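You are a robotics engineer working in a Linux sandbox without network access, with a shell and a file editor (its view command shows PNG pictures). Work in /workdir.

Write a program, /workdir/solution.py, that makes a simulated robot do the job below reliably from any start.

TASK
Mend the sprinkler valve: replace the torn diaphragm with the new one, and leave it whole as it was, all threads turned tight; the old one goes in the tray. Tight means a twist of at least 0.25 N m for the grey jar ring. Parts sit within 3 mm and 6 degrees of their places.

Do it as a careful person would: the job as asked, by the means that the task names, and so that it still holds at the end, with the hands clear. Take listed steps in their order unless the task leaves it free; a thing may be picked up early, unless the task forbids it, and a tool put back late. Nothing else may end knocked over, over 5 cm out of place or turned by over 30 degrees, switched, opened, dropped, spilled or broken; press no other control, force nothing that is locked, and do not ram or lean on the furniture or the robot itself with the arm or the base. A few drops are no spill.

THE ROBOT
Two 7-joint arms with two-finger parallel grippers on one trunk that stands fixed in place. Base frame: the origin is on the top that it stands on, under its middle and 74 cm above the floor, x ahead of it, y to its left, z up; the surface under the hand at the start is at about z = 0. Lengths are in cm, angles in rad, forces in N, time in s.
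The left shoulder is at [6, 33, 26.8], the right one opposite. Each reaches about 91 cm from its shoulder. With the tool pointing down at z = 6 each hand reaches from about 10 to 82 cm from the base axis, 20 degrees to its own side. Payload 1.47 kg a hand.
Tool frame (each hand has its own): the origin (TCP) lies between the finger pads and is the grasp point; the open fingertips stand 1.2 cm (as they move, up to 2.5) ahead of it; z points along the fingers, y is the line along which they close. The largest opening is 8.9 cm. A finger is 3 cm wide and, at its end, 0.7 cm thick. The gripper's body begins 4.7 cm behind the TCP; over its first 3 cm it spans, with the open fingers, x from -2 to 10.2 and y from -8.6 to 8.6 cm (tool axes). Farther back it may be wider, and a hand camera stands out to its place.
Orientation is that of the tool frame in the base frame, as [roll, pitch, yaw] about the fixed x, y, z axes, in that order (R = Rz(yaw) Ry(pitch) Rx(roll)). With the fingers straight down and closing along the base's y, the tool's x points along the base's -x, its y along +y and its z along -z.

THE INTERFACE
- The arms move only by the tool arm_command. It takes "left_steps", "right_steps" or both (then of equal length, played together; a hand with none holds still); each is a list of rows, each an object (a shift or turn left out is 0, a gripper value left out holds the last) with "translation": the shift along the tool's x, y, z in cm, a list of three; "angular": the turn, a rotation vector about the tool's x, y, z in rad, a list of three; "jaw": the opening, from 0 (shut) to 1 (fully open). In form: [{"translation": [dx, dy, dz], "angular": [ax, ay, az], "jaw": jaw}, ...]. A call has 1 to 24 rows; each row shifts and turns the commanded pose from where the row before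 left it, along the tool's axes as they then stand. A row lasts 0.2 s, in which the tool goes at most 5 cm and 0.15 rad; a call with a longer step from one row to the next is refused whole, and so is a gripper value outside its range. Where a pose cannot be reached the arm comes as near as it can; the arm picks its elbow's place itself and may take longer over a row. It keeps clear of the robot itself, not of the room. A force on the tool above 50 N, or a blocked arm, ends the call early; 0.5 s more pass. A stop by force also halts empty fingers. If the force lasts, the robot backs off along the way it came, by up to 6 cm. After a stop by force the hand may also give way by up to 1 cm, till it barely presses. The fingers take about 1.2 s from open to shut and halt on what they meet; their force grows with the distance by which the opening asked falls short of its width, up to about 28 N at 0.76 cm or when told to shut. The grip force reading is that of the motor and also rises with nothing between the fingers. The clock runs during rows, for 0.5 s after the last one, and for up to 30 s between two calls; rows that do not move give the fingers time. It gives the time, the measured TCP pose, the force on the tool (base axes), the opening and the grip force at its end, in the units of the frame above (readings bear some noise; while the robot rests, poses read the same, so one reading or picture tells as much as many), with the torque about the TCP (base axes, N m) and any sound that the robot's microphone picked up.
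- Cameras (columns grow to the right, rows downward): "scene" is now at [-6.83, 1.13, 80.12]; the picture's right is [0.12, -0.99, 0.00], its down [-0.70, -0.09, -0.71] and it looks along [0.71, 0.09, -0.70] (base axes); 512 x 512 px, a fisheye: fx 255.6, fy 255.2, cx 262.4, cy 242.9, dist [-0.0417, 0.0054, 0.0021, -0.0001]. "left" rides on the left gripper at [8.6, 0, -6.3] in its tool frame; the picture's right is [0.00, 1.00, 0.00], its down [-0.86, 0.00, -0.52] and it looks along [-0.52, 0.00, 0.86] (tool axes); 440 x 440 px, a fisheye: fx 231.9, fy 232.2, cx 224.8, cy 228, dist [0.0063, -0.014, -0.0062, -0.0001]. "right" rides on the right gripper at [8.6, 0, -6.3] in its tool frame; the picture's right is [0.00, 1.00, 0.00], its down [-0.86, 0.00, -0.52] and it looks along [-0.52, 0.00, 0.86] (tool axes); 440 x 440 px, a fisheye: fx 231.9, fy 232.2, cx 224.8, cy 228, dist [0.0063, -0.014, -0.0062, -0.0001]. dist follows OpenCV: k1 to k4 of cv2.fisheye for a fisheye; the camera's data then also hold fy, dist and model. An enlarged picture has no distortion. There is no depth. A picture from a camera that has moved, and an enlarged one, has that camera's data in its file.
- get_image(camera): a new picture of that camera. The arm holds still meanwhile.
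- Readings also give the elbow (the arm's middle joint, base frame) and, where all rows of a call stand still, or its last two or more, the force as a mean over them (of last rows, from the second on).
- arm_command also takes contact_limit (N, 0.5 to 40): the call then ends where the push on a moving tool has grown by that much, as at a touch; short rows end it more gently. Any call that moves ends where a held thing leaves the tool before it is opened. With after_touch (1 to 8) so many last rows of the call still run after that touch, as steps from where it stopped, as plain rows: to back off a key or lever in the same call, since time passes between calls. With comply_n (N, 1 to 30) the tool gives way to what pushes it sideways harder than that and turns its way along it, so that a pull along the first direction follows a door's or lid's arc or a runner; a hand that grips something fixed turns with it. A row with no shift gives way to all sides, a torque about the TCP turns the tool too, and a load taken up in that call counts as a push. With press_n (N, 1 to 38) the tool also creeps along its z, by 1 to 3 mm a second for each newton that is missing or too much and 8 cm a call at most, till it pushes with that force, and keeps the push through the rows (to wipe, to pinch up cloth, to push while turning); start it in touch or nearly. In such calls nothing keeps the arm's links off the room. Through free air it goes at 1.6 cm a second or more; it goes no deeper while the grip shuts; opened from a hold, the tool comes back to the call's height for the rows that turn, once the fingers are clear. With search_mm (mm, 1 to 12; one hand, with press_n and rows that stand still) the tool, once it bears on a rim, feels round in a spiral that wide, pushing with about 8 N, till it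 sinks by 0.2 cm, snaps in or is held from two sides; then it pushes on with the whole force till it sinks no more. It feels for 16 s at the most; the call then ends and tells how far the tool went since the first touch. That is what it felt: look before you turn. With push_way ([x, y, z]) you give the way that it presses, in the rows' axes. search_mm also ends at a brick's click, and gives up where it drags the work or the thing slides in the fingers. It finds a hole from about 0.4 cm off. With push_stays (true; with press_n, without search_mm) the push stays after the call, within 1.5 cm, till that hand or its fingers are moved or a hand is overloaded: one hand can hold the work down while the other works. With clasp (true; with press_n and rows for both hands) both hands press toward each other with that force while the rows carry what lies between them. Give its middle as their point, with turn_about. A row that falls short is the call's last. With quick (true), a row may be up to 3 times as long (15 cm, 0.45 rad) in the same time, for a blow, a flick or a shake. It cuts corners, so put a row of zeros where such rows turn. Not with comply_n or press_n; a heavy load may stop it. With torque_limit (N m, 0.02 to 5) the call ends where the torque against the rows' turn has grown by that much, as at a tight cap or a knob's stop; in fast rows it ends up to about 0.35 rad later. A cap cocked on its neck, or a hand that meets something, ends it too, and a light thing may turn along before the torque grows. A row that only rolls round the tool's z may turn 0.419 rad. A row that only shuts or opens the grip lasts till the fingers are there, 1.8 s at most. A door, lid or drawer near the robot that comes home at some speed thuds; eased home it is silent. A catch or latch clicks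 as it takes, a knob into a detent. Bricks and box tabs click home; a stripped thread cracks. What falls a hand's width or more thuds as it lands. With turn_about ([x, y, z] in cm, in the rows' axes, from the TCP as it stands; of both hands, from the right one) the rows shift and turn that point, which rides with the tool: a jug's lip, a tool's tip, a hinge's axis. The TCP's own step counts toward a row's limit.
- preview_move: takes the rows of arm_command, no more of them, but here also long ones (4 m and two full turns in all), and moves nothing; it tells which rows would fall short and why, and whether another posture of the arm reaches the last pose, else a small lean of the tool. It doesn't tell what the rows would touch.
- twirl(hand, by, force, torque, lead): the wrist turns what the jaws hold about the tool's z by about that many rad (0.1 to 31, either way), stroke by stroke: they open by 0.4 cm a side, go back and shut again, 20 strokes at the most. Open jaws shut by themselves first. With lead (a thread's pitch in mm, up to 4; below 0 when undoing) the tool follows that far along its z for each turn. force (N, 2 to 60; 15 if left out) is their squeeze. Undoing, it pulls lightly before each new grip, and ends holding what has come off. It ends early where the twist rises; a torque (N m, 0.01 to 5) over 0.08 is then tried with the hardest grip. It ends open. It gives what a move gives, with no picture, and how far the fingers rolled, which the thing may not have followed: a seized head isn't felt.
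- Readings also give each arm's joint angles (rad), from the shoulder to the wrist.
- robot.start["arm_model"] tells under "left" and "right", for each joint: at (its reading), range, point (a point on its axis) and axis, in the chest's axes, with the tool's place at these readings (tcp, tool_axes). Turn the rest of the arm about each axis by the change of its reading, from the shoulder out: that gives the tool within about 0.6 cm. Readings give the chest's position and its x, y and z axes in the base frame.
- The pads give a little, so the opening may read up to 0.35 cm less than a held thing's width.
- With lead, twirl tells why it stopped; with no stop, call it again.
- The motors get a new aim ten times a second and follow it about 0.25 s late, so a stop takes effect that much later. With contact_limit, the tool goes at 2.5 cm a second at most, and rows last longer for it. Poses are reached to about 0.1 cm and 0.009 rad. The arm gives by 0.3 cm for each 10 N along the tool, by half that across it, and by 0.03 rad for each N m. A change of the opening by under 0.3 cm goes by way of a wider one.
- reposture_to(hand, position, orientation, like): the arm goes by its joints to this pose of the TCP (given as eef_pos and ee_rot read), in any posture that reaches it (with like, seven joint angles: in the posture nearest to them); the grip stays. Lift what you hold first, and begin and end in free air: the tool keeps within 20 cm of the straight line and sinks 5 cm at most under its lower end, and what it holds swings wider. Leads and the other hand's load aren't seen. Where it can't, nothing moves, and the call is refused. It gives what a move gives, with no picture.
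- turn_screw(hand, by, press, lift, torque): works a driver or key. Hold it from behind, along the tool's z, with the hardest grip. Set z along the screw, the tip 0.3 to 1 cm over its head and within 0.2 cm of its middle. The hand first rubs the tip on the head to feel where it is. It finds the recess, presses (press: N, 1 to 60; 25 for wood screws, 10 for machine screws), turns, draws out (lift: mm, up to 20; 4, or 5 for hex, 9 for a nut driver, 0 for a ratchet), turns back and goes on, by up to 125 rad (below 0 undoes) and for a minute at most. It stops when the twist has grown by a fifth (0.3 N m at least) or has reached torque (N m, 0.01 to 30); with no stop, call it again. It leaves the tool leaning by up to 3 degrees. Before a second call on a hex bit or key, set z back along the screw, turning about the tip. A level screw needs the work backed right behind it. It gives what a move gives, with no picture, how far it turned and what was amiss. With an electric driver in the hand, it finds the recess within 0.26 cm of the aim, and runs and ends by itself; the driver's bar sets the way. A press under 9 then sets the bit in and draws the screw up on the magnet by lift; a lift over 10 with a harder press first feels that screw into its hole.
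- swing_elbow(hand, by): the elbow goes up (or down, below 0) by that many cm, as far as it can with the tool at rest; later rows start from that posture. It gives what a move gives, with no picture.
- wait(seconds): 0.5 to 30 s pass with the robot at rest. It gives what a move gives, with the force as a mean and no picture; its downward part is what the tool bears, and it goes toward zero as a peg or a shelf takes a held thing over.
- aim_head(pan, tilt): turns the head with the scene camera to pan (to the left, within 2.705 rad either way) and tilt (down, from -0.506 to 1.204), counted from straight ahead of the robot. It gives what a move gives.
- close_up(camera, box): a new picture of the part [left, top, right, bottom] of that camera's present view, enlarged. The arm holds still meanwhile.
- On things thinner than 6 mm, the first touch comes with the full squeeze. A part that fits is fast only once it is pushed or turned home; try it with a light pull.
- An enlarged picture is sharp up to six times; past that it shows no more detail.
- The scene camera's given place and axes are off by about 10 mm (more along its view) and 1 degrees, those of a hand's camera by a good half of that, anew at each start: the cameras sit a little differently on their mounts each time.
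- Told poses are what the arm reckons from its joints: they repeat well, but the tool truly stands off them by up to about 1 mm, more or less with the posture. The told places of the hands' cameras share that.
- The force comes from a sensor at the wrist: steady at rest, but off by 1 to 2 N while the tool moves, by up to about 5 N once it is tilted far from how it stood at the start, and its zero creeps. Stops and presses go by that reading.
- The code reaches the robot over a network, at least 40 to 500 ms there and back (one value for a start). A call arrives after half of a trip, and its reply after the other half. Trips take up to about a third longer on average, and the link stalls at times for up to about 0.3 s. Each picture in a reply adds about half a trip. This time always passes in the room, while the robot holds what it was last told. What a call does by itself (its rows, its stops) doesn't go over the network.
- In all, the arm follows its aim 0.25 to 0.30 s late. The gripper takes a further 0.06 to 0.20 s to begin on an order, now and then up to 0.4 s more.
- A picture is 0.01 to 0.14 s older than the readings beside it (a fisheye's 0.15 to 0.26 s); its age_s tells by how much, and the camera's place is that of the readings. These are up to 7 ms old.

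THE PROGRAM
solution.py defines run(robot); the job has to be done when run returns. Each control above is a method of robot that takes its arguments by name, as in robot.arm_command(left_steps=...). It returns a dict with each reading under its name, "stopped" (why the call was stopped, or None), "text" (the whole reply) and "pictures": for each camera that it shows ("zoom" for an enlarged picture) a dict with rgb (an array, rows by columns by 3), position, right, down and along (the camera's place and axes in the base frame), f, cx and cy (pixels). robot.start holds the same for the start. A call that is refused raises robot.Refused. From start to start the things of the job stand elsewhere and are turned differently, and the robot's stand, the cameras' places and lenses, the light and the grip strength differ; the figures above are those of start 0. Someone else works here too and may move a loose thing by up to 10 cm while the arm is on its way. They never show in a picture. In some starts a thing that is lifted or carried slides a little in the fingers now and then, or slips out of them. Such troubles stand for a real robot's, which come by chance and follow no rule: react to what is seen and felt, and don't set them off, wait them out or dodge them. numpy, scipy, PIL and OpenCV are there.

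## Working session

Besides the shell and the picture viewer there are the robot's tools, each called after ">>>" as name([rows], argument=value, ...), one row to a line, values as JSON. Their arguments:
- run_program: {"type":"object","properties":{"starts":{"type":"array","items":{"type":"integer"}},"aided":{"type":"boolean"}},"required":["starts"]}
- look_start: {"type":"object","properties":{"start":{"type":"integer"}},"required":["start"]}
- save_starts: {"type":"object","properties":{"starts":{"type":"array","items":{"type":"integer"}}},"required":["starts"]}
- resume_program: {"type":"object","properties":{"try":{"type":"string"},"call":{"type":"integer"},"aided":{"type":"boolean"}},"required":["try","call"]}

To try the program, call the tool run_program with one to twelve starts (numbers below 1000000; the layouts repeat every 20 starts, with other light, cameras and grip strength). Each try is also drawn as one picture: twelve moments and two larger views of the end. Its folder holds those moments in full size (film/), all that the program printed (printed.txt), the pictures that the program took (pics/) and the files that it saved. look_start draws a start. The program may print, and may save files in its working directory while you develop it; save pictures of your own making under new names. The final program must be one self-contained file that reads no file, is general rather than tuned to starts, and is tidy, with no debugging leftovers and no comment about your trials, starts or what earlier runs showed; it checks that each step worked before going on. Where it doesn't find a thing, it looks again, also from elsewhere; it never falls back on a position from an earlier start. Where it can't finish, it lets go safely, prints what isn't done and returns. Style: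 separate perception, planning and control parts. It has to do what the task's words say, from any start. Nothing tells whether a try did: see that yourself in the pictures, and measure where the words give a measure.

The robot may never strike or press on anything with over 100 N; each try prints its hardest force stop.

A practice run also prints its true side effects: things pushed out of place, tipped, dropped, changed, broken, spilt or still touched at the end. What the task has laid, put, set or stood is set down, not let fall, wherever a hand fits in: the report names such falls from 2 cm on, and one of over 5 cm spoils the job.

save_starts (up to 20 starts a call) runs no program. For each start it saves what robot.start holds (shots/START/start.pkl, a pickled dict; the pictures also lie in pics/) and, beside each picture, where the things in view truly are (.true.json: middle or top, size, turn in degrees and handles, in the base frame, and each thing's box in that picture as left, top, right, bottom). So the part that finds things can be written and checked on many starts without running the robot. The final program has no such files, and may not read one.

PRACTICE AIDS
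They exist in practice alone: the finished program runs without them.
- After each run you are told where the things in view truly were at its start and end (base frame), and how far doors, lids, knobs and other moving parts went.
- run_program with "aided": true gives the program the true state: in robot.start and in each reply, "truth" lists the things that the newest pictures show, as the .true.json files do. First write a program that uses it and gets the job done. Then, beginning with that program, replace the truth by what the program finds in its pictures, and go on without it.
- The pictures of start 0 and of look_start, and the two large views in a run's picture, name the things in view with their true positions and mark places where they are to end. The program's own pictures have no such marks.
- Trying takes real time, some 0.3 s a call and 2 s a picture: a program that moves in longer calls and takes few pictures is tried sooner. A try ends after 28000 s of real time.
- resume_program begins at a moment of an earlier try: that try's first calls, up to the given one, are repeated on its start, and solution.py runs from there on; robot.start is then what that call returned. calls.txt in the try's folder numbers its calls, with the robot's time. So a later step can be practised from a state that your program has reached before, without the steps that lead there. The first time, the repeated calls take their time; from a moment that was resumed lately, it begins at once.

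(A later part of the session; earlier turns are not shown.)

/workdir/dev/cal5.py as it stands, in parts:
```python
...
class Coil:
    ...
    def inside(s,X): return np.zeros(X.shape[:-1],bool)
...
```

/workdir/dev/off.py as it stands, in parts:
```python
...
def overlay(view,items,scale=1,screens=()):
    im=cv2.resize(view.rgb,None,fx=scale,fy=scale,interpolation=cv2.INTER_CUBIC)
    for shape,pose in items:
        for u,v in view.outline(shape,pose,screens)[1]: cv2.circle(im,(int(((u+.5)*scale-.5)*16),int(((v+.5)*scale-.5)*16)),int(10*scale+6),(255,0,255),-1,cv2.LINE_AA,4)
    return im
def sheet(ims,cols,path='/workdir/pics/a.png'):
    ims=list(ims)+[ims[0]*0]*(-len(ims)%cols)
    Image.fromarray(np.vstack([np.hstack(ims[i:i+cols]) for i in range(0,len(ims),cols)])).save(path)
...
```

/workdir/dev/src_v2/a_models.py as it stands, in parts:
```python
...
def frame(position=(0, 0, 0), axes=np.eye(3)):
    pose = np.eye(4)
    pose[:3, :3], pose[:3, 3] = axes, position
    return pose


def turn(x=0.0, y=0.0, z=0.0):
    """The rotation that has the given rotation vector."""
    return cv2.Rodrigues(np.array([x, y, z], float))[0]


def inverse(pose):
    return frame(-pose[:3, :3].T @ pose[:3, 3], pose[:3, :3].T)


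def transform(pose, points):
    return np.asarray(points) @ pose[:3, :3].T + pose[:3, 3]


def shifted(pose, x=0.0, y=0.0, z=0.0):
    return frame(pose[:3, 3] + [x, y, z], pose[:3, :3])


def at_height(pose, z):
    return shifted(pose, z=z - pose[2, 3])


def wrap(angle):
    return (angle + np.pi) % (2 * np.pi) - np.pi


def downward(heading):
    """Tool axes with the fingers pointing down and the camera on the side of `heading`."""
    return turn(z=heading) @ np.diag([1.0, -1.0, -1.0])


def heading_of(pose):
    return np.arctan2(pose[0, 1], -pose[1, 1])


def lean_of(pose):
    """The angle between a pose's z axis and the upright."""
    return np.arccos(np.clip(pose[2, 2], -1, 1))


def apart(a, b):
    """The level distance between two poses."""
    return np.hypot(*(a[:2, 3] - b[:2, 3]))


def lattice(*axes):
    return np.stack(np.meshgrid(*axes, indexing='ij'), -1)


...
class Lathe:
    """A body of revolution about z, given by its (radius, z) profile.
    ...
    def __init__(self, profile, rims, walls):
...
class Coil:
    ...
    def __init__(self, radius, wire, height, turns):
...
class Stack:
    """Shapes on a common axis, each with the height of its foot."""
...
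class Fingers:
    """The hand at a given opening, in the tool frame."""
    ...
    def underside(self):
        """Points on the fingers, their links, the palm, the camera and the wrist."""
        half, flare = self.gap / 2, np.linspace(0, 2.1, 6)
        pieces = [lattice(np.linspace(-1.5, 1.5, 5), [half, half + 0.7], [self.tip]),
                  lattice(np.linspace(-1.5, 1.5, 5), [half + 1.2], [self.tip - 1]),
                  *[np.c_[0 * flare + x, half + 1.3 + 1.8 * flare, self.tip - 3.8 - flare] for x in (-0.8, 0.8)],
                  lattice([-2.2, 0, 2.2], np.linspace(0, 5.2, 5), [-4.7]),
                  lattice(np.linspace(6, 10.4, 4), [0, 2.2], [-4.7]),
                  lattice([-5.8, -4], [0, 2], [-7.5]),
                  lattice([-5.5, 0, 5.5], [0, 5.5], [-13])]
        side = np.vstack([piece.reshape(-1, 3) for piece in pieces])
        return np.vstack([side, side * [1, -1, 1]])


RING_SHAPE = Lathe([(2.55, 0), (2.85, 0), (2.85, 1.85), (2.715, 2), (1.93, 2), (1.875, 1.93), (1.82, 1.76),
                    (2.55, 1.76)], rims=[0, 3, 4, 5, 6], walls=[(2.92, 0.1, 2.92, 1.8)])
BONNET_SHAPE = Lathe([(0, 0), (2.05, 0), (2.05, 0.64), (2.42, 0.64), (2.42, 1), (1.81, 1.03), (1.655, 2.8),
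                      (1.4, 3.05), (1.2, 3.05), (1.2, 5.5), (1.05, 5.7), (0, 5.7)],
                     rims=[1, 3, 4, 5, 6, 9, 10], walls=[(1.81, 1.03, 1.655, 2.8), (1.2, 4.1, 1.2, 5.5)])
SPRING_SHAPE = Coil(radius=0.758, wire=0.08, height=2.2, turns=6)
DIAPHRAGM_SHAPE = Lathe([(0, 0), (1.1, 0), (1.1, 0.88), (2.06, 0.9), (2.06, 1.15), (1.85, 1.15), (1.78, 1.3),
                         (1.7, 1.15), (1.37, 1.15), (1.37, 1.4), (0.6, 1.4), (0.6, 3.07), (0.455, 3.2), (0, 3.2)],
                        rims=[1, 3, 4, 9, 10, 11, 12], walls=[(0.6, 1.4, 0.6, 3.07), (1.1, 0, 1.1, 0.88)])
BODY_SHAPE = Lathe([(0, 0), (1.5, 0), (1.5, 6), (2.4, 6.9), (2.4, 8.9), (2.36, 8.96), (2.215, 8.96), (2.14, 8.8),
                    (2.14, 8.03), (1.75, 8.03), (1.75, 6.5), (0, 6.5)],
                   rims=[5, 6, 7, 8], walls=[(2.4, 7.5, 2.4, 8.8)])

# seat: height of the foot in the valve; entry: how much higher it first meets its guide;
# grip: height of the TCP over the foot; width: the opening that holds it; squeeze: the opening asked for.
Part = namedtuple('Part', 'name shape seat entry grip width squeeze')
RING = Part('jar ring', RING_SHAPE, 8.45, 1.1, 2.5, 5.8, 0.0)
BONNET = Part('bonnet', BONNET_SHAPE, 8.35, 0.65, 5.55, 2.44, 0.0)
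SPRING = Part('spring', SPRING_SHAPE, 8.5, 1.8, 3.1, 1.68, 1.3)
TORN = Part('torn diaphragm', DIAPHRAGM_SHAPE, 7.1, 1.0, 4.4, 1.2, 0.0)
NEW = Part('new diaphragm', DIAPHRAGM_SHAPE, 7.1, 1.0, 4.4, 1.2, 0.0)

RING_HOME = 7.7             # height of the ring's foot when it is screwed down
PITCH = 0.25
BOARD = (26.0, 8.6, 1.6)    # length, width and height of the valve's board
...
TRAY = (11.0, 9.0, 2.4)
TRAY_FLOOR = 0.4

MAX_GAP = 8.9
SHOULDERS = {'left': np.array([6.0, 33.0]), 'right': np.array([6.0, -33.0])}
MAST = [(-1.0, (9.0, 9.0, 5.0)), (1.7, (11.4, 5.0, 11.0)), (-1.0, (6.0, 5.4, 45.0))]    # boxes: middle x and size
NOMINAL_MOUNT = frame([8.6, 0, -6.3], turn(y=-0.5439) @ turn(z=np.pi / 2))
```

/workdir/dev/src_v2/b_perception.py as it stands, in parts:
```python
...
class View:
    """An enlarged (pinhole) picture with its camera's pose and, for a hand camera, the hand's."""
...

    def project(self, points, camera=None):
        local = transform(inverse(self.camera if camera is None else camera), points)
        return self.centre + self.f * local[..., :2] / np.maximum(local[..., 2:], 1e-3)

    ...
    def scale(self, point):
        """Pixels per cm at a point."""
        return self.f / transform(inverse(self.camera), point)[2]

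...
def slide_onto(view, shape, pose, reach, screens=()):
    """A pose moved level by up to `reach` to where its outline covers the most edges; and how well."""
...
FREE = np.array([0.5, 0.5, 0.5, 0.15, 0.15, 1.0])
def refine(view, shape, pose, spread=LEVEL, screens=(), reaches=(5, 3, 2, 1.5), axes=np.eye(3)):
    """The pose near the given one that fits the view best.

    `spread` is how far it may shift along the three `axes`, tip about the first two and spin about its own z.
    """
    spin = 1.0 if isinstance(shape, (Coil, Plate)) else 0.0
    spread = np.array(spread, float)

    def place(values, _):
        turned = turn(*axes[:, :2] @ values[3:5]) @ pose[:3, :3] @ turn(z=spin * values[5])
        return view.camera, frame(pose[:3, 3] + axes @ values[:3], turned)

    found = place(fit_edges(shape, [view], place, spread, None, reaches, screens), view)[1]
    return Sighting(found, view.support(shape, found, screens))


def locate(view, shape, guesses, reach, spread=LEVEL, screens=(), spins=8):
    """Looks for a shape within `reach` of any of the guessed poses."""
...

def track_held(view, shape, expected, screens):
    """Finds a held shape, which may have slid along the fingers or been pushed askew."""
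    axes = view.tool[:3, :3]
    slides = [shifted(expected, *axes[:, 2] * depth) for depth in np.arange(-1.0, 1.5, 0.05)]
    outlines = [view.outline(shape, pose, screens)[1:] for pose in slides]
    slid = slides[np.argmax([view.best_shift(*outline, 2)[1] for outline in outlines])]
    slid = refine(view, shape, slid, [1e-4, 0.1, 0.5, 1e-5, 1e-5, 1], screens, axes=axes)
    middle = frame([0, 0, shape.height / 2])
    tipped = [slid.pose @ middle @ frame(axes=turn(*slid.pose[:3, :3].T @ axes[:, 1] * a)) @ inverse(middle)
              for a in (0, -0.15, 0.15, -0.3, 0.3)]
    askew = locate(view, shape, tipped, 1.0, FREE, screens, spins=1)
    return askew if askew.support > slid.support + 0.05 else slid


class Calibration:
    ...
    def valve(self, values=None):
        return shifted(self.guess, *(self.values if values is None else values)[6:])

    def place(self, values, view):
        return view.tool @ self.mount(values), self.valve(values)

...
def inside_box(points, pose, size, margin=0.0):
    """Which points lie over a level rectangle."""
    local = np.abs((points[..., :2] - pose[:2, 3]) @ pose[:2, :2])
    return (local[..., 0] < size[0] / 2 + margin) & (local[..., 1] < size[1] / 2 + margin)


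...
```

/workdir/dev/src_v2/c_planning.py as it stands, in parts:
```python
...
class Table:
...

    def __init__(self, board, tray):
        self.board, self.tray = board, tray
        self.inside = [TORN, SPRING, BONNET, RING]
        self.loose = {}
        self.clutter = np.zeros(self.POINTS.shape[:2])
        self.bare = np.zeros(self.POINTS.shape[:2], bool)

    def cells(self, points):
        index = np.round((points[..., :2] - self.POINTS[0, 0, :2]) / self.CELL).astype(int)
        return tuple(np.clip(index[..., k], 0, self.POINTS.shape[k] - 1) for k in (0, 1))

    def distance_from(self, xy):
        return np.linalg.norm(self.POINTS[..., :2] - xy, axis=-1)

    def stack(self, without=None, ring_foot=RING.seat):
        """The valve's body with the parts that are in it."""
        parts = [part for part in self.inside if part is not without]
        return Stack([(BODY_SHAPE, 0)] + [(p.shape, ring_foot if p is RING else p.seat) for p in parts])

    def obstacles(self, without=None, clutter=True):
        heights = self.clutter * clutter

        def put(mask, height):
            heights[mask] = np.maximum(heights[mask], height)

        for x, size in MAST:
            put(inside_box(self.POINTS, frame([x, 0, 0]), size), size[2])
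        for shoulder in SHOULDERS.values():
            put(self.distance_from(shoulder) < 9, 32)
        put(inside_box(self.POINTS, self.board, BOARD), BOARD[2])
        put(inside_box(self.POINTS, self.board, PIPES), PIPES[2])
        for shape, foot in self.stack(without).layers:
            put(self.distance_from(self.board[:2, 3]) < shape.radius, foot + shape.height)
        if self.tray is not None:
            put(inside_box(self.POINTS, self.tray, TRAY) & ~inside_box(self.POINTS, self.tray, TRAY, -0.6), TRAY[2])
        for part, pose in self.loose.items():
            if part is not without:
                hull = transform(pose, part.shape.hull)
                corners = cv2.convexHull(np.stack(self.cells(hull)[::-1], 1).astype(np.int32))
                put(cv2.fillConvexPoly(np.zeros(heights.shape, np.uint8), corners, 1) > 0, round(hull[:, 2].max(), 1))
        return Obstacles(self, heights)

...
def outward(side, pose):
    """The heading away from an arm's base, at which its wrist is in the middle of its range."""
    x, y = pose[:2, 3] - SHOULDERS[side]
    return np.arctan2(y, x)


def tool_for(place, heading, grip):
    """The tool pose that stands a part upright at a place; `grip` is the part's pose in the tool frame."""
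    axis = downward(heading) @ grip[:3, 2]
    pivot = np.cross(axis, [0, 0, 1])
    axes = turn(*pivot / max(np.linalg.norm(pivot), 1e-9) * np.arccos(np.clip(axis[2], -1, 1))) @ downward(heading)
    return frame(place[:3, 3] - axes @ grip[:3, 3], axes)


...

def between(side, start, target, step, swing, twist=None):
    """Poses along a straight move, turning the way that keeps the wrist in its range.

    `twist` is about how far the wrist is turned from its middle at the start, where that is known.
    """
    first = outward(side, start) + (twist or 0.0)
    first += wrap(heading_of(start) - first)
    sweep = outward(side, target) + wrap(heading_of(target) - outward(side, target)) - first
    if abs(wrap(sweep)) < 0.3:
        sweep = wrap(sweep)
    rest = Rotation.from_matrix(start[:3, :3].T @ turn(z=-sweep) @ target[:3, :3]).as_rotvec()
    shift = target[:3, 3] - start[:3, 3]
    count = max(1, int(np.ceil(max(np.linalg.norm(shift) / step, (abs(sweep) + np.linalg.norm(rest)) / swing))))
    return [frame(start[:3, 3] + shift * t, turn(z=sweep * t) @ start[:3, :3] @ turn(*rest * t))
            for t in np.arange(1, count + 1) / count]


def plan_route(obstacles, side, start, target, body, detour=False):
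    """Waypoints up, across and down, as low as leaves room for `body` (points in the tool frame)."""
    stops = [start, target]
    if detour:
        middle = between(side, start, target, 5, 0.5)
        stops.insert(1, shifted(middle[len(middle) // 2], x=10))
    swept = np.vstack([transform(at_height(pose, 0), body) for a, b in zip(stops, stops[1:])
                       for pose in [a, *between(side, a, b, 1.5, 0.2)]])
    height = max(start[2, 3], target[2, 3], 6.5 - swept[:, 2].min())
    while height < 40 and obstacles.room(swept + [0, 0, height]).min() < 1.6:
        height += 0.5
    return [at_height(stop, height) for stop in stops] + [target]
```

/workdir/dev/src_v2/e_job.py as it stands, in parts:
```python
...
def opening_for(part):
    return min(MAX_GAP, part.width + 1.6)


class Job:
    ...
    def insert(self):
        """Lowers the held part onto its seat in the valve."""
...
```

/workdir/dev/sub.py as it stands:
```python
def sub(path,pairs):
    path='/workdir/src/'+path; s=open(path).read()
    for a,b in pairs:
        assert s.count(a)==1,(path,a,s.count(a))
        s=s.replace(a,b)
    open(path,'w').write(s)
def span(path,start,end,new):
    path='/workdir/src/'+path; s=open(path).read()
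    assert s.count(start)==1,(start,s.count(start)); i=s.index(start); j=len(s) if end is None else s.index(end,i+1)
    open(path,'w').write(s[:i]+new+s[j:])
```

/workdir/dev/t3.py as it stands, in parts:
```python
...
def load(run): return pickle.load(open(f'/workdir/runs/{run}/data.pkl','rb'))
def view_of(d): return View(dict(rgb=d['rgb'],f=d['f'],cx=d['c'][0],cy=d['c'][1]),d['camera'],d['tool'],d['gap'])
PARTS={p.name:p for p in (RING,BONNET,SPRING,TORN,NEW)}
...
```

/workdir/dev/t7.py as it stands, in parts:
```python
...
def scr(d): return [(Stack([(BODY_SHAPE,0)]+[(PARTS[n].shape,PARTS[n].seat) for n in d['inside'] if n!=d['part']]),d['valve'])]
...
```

View /workdir/pics/a.png

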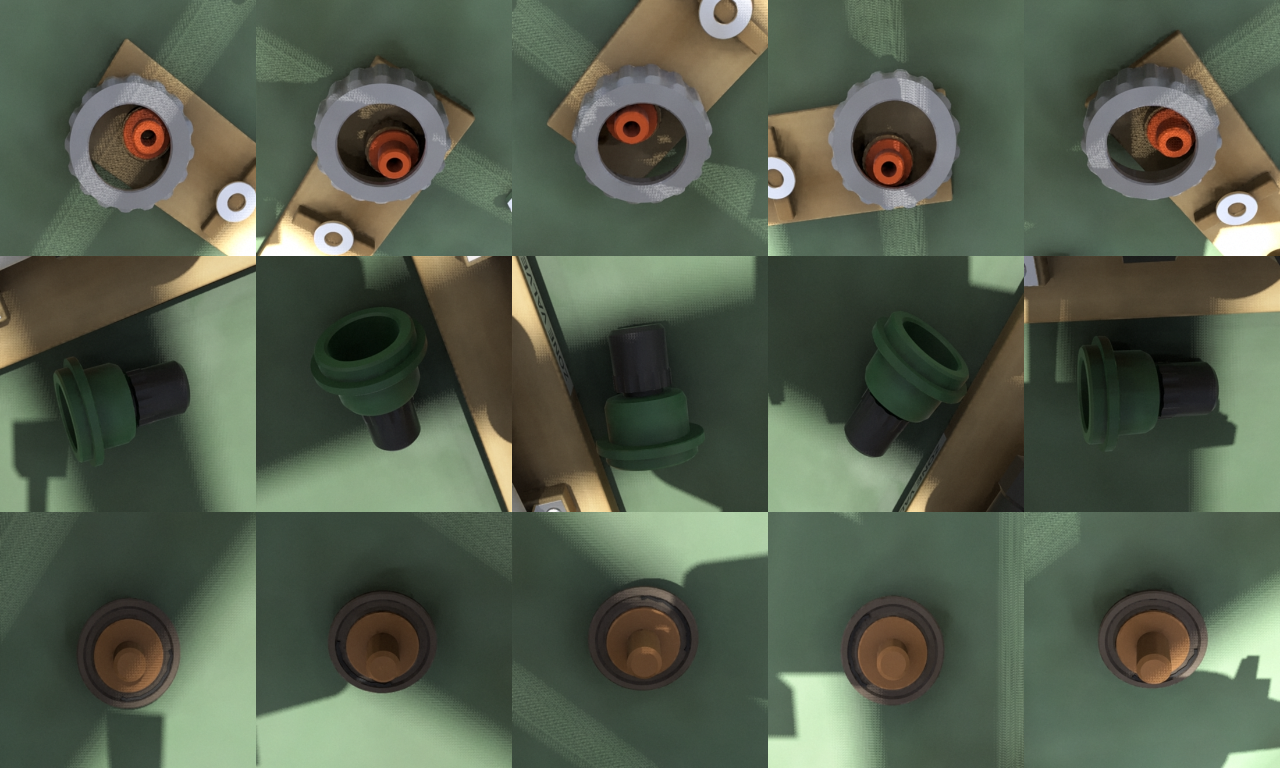

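```bash
cd /workdir && python - <<'EOF'
exec(open('dev/sub.py').read())
sub('a_models.py',[
("""def inverse(pose):""", '''def tipping(a, b):
    """The least rotation that takes the direction a to the direction b."""
    pivot = np.cross(a, b)
    return turn(*pivot / max(np.linalg.norm(pivot), 1e-9) * np.arccos(np.clip(np.dot(a, b), -1, 1)))


def inverse(pose):'''),
('''def downward(heading):
    """Tool axes with the fingers pointing down and the camera on the side of `heading`."""
    return turn(z=heading) @ np.diag([1.0, -1.0, -1.0])
''','''def downward(heading, tilt=0.0):
    """Tool axes with the fingers pointing down and the camera on the side of `heading`; a tilt raises the camera."""
    return turn(z=heading) @ np.diag([1.0, -1.0, -1.0]) @ turn(y=tilt)
'''),
('''def lean_of(pose):''','''def is_tilted(tool):
    return abs(tool[2, 0]) > 0.3


def lean_of(pose):'''),
('''def lattice(*axes):''','''def middle_of(shape, pose):
    return transform(pose, [0, 0, shape.height / 2])


def bottom_of(shape, pose):
    return transform(pose, shape.hull)[:, 2].min()


def resting(shape, axes, point):
    """The pose of a shape that has the given axes and lies on a surface, with its middle over a point of it."""
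    pose = frame(axes=axes)
    return shifted(pose, *(point - np.r_[middle_of(shape, pose)[:2], bottom_of(shape, pose)]))


def lattice(*axes):'''),
("lattice([-5.5, 0, 5.5], [0, 5.5], [-13])]","lattice([-5.5, 0, 5.5], [0, 5.5], [-13, -21, -29])]"),
("""BONNET_SHAPE = Lathe([(0, 0), (2.05, 0), (2.05, 0.64), (2.42, 0.64), (2.42, 1), (1.81, 1.03), (1.655, 2.8),
                      (1.4, 3.05), (1.2, 3.05), (1.2, 5.5), (1.05, 5.7), (0, 5.7)],
                     rims=[1, 3, 4, 5, 6, 9, 10], walls=[(1.81, 1.03, 1.655, 2.8), (1.2, 4.1, 1.2, 5.5)])""",
"""BONNET_SHAPE = Lathe([(0, 2.6), (1.4, 2.6), (1.55, 0), (2.05, 0), (2.05, 0.64), (2.42, 0.64), (2.42, 1), (1.81, 1.03),
                      (1.655, 2.8), (1.4, 3.05), (1.2, 3.05), (1.2, 5.5), (1.05, 5.7), (0, 5.7)],
                     rims=[2, 3, 5, 6, 7, 8, 11, 12], walls=[(1.81, 1.03, 1.655, 2.8), (1.2, 4.1, 1.2, 5.5)])"""),
])
span('a_models.py',"# seat: height of the foot","RING_HOME = 7.7",'''# seat: height of the foot in the valve; entry: how much higher it first meets its guide;
# grip: height of the TCP over the foot; width: the opening that holds it; squeeze: the opening asked for;
# belt: the heights between which it is widest; rests: the leans at which it can lie on a table.
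Part = namedtuple('Part', 'name shape seat entry grip width squeeze belt rests')
RING = Part('jar ring', RING_SHAPE, 8.45, 1.1, 2.5, 5.8, 0.0, (0.1, 1.8), (0, np.pi / 2, np.pi))
BONNET = Part('bonnet', BONNET_SHAPE, 8.35, 0.65, 5.55, 2.44, 0.0, (0.64, 1.0), (0, 1.83, np.pi))
SPRING = Part('spring', SPRING_SHAPE, 8.5, 1.8, 3.1, 1.68, 1.3, (0.0, 2.2), (0, np.pi / 2))
TORN = Part('torn diaphragm', DIAPHRAGM_SHAPE, 7.1, 1.0, 4.45, 1.2, 0.0, (0.9, 1.15), (0, 0.75, 2.22))
NEW = TORN._replace(name='new diaphragm')

''')
sub('a_models.py',[("MAX_GAP = 8.9\n","MAX_GAP = 8.9\nTILTS = (-0.53, 0.96)       # how far the hand may tilt at the table, with its camera down and up\nWRIST = 25.0                # how far behind the TCP the wrist lies\n")])

sub('b_perception.py',[
('''    def project(self, points, camera=None):''','''    def reduced(self, factor):
        """The same view with fewer pixels."""
        rgb = cv2.resize(self.rgb, None, fx=factor, fy=factor, interpolation=cv2.INTER_AREA)
        cx, cy = (self.centre + 0.5) * factor - 0.5
        view = View({'rgb': rgb, 'f': self.f * factor, 'cx': cx, 'cy': cy}, self.camera)
        view.screens = self.screens
        return view

    def project(self, points, camera=None):'''),
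('''    `spread` is how far it may shift along the three `axes`, tip about the first two and spin about its own z.''',
 '''    `spread` is how far it may shift along the three `axes`, tip about its own x and y, and spin about its own z.'''),
('''turned = turn(*axes[:, :2] @ values[3:5]) @ pose[:3, :3] @ turn(z=spin * values[5])''','''turned = pose[:3, :3] @ turn(*values[3:5]) @ turn(z=spin * values[5])'''),
('''def track_held(view''','''def locate_tumbled(view, part, point, reach, screens):
    """Looks within `reach` of a point on a surface for a part that may lie in any way."""
    shape = part.shape
    coarse = view.reduced(min(1.0, 45 / (np.hypot(shape.radius, shape.height / 2) * view.scale(point))))
    guesses = [resting(shape, turn(z=yaw) @ turn(y=lean), point) for lean in (0.35, *part.rests)
               for yaw in np.arange(0, 2 * np.pi, 0.26 / max(np.sin(lean), 0.04))]
    tries = sorted((slide_onto(coarse, shape, guess, reach, screens) for guess in guesses), key=lambda t: -t[1])
    rough = sorted((refine(coarse, shape, pose, FREE, screens) for pose, _ in tries[:12]), key=lambda s: -s.support)
    return max((locate(view, shape, [pose], 0.4, FREE, screens) for pose, _ in rough[:3]), key=lambda s: s.support)


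def grounded(view, shape, pose, floor):
    """A sighted pose slid along the line of sight onto a surface, where it is close to lying on that."""
    ray = middle_of(shape, pose) - view.camera[:3, 3]
    drop = floor - bottom_of(shape, pose)
    if abs(drop) > 0.6:
        return pose
    pose = shifted(pose, *ray * drop / ray[2])
    return frame([*middle_of(shape, pose)[:2], floor]) if lean_of(pose) < 0.1 else pose


def track_held(view'''),
])
EOF
cat > dev/t8.py <<'EOF'
exec(open('/workdir/dev/t7.py').read().split("def job")[0])
ims=[]
for d in load('024_start5'):
    if 't' in d:
        v=view_of(d); part=PARTS[d['part']]; t0=time.process_time(); c=np.array(d['t']['centre'])
        s=locate_tumbled(v,part,np.r_[c[:2]+[1,-1],0],3,scr(d))
        g=grounded(v,part.shape,s.pose,0)
        print(d['n'],part.name,round(s.support,2),middle_of(part.shape,s.pose)-c,middle_of(part.shape,g)-c,np.degrees(lean_of(s.pose)).round(1),round(time.process_time()-t0,1))
        ims.append(cv2.resize(overlay(v,[(part.shape,s.pose)]),(300,300)))
sheet(ims,5)
EOF
python dev/t8.py
```

```text
170 jar ring 0.89 [-1.648 -2.351  1.701] [-1.648 -2.351  1.701] 90.0 0.7
175 jar ring 0.7 [-0.097  0.086  0.055] [-0.097  0.086  0.055] 0.5 0.7
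180 jar ring 0.66 [-0.074  0.097  0.061] [-0.074  0.097  0.061] 0.3 0.7
186 jar ring 0.53 [-0.041  0.181 -0.048] [-0.045  0.084 -0.8  ] 4.5 0.7
191 jar ring 0.76 [-0.088  0.106  0.077] [-0.088  0.106  0.077] 0.2 0.7
199 bonnet 0.76 [-0.041  0.18   0.051] [-0.057  0.185 -0.042] 105.0 0.8
205 bonnet 0.66 [-0.131  0.124 -0.074] [-0.122  0.146 -0.02 ] 104.5 0.8
211 bonnet 0.75 [-0.067  0.115  0.12 ] [-0.052  0.187 -0.046] 105.1 0.8
218 bonnet 0.69 [-0.12   0.178 -0.019] [-0.118  0.176 -0.036] 104.9 0.8
223 bonnet 0.79 [-0.065  0.143  0.064] [-0.119  0.143 -0.034] 104.8 0.7
232 torn diaphragm 0.79 [-0.112  0.068  0.079] [-0.121  0.077  0.   ] 0.3 0.7
237 torn diaphragm 0.92 [-0.126  0.053  0.028] [-0.134  0.047  0.   ] 0.2 0.6
242 torn diaphragm 0.8 [-0.12   0.007  0.13 ] [-0.082  0.044  0.   ] 0.3 0.7
248 torn diaphragm 0.89 [-0.117  0.037  0.092] [-0.117  0.02   0.   ] 0.2 0.6
253 torn diaphragm 0.89 [-0.11   0.03   0.065] [-0.139  0.049  0.   ] 0.1 0.6
```

View /workdir/pics/a.png

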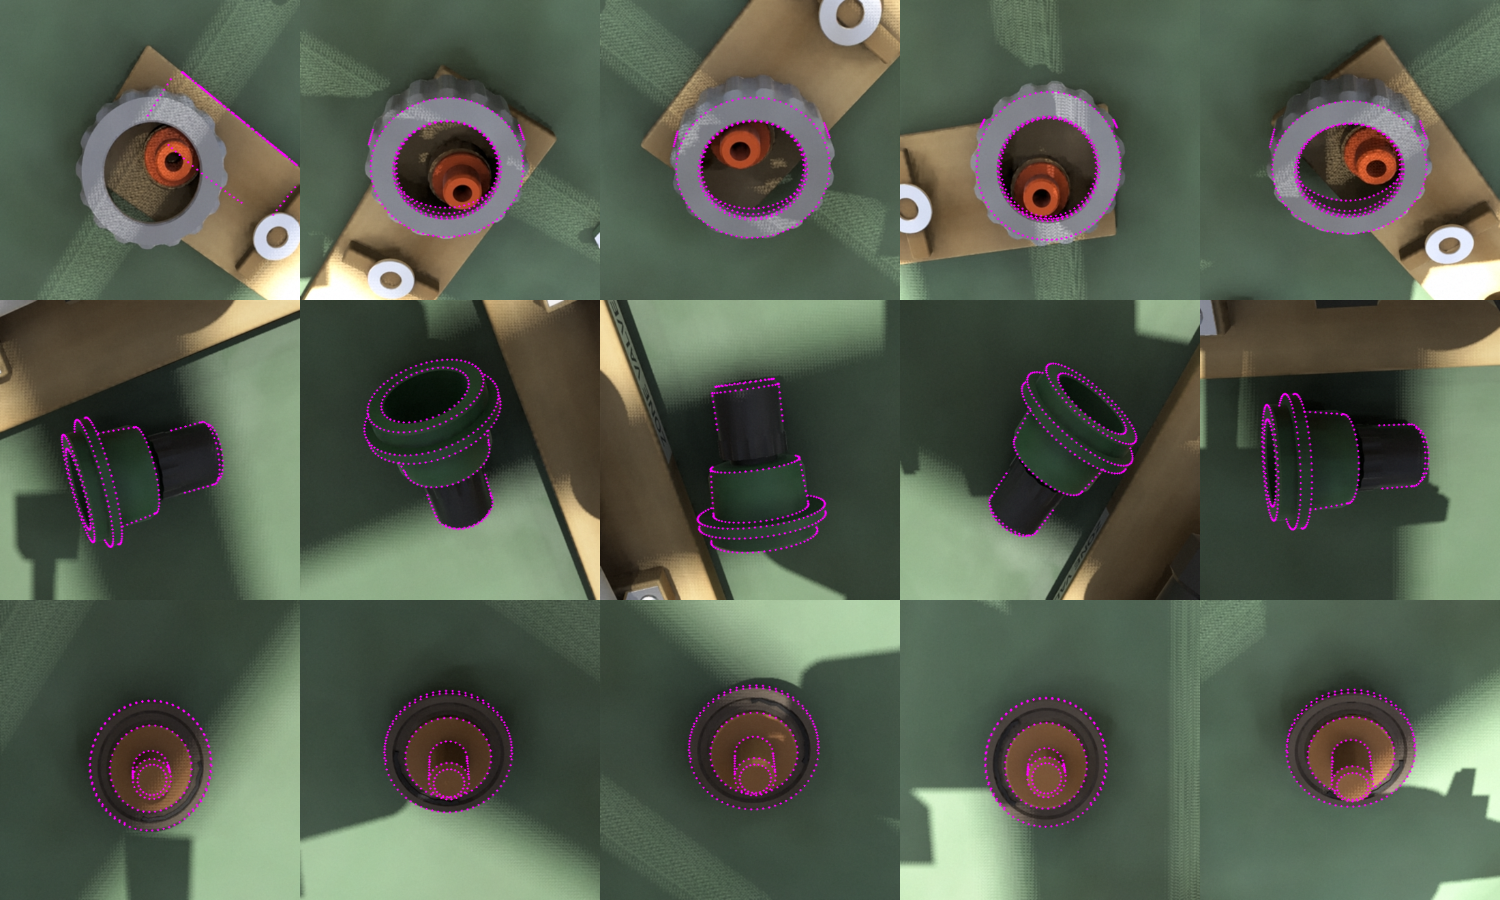

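```bash
cd /workdir && python - <<'EOF'
exec(open('dev/sub.py').read())
span('b_perception.py','def locate_tumbled','def grounded','''def locate_tumbled(view, part, point, reach, screens):
    """Looks within `reach` of a point on a surface for a part; gives a sighting for each way it can lie."""
    shape = part.shape
    coarse = view.reduced(min(1.0, 45 / (np.hypot(shape.radius, shape.height / 2) * view.scale(point))))
    for lean in (0.35, *part.rests):
        guesses = [resting(shape, turn(z=yaw) @ turn(y=lean), point)
                   for yaw in np.arange(0, 2 * np.pi, 0.26 / max(np.sin(lean), 0.04))]
        yield locate(view, shape, [locate(coarse, shape, guesses, reach, FREE, screens, 2).pose], 0.4, FREE, screens)


''')
sub('b_perception.py',[("if abs(drop) > 0.6:","if abs(drop) > 0.45:")])
sub('a_models.py',[
("# belt: the heights between which it is widest;","# belt: between which heights it is taken, at its widest, when it has toppled;\n#"),
("(0.1, 1.8), (0, np.pi / 2, np.pi)","(0.5, 1.4), (0, np.pi / 2, np.pi)"),
("0.0, (0.64, 1.0), (0, 1.83","0.0, (0.8, 0.85), (0, 1.83"),
("(0.0, 2.2), (0, np.pi / 2)","(0.35, 1.85), (0, np.pi / 2)"),
("(0.9, 1.15), (0, 0.75","(1.0, 1.05), (0, 0.75"),
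])
span('c_planning.py','    def __init__(self, board, tray):','    def cells(','''    def __init__(self):
        self.board = self.tray = None
        self.inside = [TORN, SPRING, BONNET, RING]
        self.ring_foot = RING_HOME
        self.loose = {}     # the poses of parts that lie about
        self.lost = {}      # the last known places of parts that have to be looked for
        self.clutter = np.zeros(self.POINTS.shape[:2])
        self.bare = np.zeros(self.POINTS.shape[:2], bool)

''')
span('c_planning.py','    def stack(self, without','    def obstacles(self','''    def foot_of(self, part):
        """The height of a part's foot while it is in the valve."""
        return self.ring_foot if part is RING else part.seat

    def stack(self, without=None):
        """The valve's body with the parts that are in it."""
        return Stack([(BODY_SHAPE, 0)] + [(part.shape, self.foot_of(part)) for part in self.inside if part is not without])

    def put_inside(self, part):
        self.inside.append(part)
        if part is RING:
            self.ring_foot = RING.seat

    def lose(self, part, last_seen):
        self.loose.pop(part, None)
        self.inside = [other for other in self.inside if other is not part]
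        self.lost[part] = frame([*last_seen[:2, 3], 0])

    def in_tray(self, point):
        return self.tray is not None and bool(inside_box(point, self.tray, TRAY))

    def on_valve(self, pose):
        return apart(pose, self.board) < 5 and pose[2, 3] > 5

    def floor(self, point):
        """The height of the level surface under a point."""
        return BOARD[2] if inside_box(point, self.board, BOARD) else TRAY_FLOOR * self.in_tray(point)

''')
sub('c_planning.py',[
("""            put(self.distance_from(self.board[:2, 3]) < shape.radius, foot + shape.height)
""","""            for radius, z in shape.profile if shape is BONNET_SHAPE else [(shape.radius, shape.height)]:
                put(self.distance_from(self.board[:2, 3]) < radius, foot + z)
"""),
])
span('c_planning.py','def tool_for(place','def between(','''def opening_for(part, slanted=False):
    return min(MAX_GAP, (2 * part.shape.radius if slanted else part.width) + 1.6)


def tool_over(place, heading, height):
    return frame(place[:3, 3] + [0, 0, height], downward(heading))


def tool_for(place, heading, shape, grip):
    """The tool pose that stands a held shape on a place, as upright as the hand can tilt it.

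    `grip` is the shape's pose in the tool frame.
    """
    slant = np.arctan2(grip[0, 2], -grip[2, 2])
    wanted = turn(z=heading) @ turn(y=slant - np.clip(slant, *TILTS))[:, 2]
    axes = tipping(downward(heading) @ grip[:3, 2], wanted) @ downward(heading)
    return resting(shape, axes @ grip[:3, :3], place[:3, 3]) @ inverse(grip)


def headings_at(side, place):
    return outward(side, place) + np.linspace(-2.5, 2.5, 21)


def rank_tools(obstacles, side, tools, gap, target, penalties=0.0):
    """The usable tool poses, the best first: the hand has room and its camera sees the target point."""
    hand = Fingers(gap).underside()

    def cost(tool):
        points = transform(tool, hand)
        room = obstacles.room(points).min()
        sight = obstacles.room(np.linspace(target, (tool @ NOMINAL_MOUNT)[:3, 3], 12)[2:]).min()
        twist = abs(wrap(heading_of(tool) - outward(side, tool)))
        cramped = is_tilted(tool) and np.hypot(*(transform(tool, [0, 0, -WRIST])[:2] - SHOULDERS[side])) < 24
        if room < 0.2 or points[:, 2].min() < 0.1 or twist > 2.6 or cramped:
            return np.inf
        return 0.2 * twist - min(room, 2.0) - 0.5 * min(sight, 1.5)

    costs = np.array([cost(tool) for tool in tools]) + penalties
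    return [tools[k] for k in np.argsort(costs, kind='stable') if np.isfinite(costs[k])]


def has_toppled(pose):
    return lean_of(pose) > 0.35


def slanted_grasps(part, pose):
    """Tool poses that pinch a toppled part by its belt so that tilting the hand stands it up, with their costs."""
    shape, lean = part.shape, lean_of(pose)
    yaws = np.arange(0, 2 * np.pi, 0.3) if lean > 3 else [np.arctan2(pose[1, 2], pose[0, 2])]
    z, x, depth = lattice(np.linspace(*part.belt, 6), np.linspace(-1.2, 1.2, 13), np.arange(0.25, 1.2, 0.1)).reshape(-1, 3).T

    def clears_floor(part_lean, hand_tilt):
        height = resting(shape, turn(y=part_lean), np.zeros(3))[2, 3] + z * np.cos(part_lean)
        return height - depth * np.cos(hand_tilt) - x * np.sin(hand_tilt) - 1.5 * abs(np.sin(hand_tilt)) > 0.2

    for way, tilt in lattice([1, -1], np.linspace(*TILTS, 9)).reshape(-1, 2):
        slant = way * lean + tilt
        last_tilt = np.clip(slant, *TILTS)
        last_lean = abs(slant - last_tilt)
        hold = np.minimum(depth, 1.5 - np.abs(x)) * clears_floor(lean, tilt) * clears_floor(last_lean, last_tilt)
        k = hold.argmax()
        cost = 5 * max(0, last_lean - 0.2) + abs(tilt) + 0.3 * abs(last_tilt) - 3 * min(hold[k], 0.6)
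        for yaw in yaws if hold[k] > 0 else []:
            axes = downward(yaw + np.pi * (way < 0), tilt)
            pinch = [x[k], 0, Fingers(2 * shape.radius).tip - depth[k]]
            yield frame(transform(pose, [0, 0, z[k]]) - axes @ pinch, axes), cost


def rank_grasps(obstacles, side, part, pose):
    if has_toppled(pose):
        grasps = list(slanted_grasps(part, pose))
    else:
        handle = frame(transform(pose, [0, 0, part.grip - 1.5]))
        grasps = [(tool_over(handle, heading, 1.5), 0.0) for heading in headings_at(side, pose)]
    return rank_tools(obstacles, side, [tool for tool, _ in grasps], opening_for(part, has_toppled(pose)),
                      transform(pose, [0, 0, part.shape.height]), [cost for _, cost in grasps])


def straightened(tool):
    return frame(tool[:3, 3], downward(heading_of(tool))) if is_tilted(tool) else tool


''')
span('c_planning.py','def plan_route(',None,'''def plan_route(obstacles, side, start, target, body, detour=False):
    """Waypoints up, across and down, as low as leaves room for `body` (points in the tool frame)."""
    stops = [start, straightened(start), straightened(target), target]
    if detour:
        middle = between(side, stops[1], stops[2], 5, 0.5)
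        stops.insert(2, shifted(middle[len(middle) // 2], x=10))
    swept = np.vstack([transform(at_height(pose, 0), body) for a, b in zip(stops, stops[1:])
                       for pose in [a, *between(side, a, b, 1.5, 0.2)]])
    height = max(start[2, 3], target[2, 3], 6.5 - swept[:, 2].min())
    while height < 40 and obstacles.room(swept + [0, 0, height]).min() < 1.6:
        height += 0.5
    return [at_height(stop, height) for stop in stops] + [target]


''')
EOF
grep -n "Coil\|profile" src/*.py | head -30
```

```text
src/a_models.py:104:    """A body of revolution about z, given by its (radius, z) profile.
src/a_models.py:106:    `rims` are the corners of the profile that show as edges; `walls` are the pieces
src/a_models.py:107:    (radius, z, radius, z) of the profile whose silhouettes show.
src/a_models.py:112:    def __init__(self, profile, rims, walls):
src/a_models.py:113:        self.profile, self.walls = np.array(profile, float), walls
src/a_models.py:114:        self.radius, self.height = self.profile.max(0)
src/a_models.py:116:        corners = np.round(self.profile / self.CELL + 5).astype(np.int32)
src/a_models.py:117:        corners[self.profile[:, 0] == 0, 0] = 0
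src/a_models.py:119:        self.rims, self.rim_tangents = self.circles(self.profile[rims], self.SPACING)
src/a_models.py:120:        self.hull = self.circles(self.profile, 0.5)[0]
src/a_models.py:152:class Coil:
src/a_models.py:242:SPRING_SHAPE = Coil(radius=0.758, wire=0.08, height=2.2, turns=6)
src/b_perception.py:181:    spin = 1.0 if isinstance(shape, (Coil, Plate)) else 0.0
src/b_perception.py:194:    if isinstance(shape, Coil):
src/c_planning.py:91:            for radius, z in shape.profile if shape is BONNET_SHAPE else [(shape.radius, shape.height)]:
```

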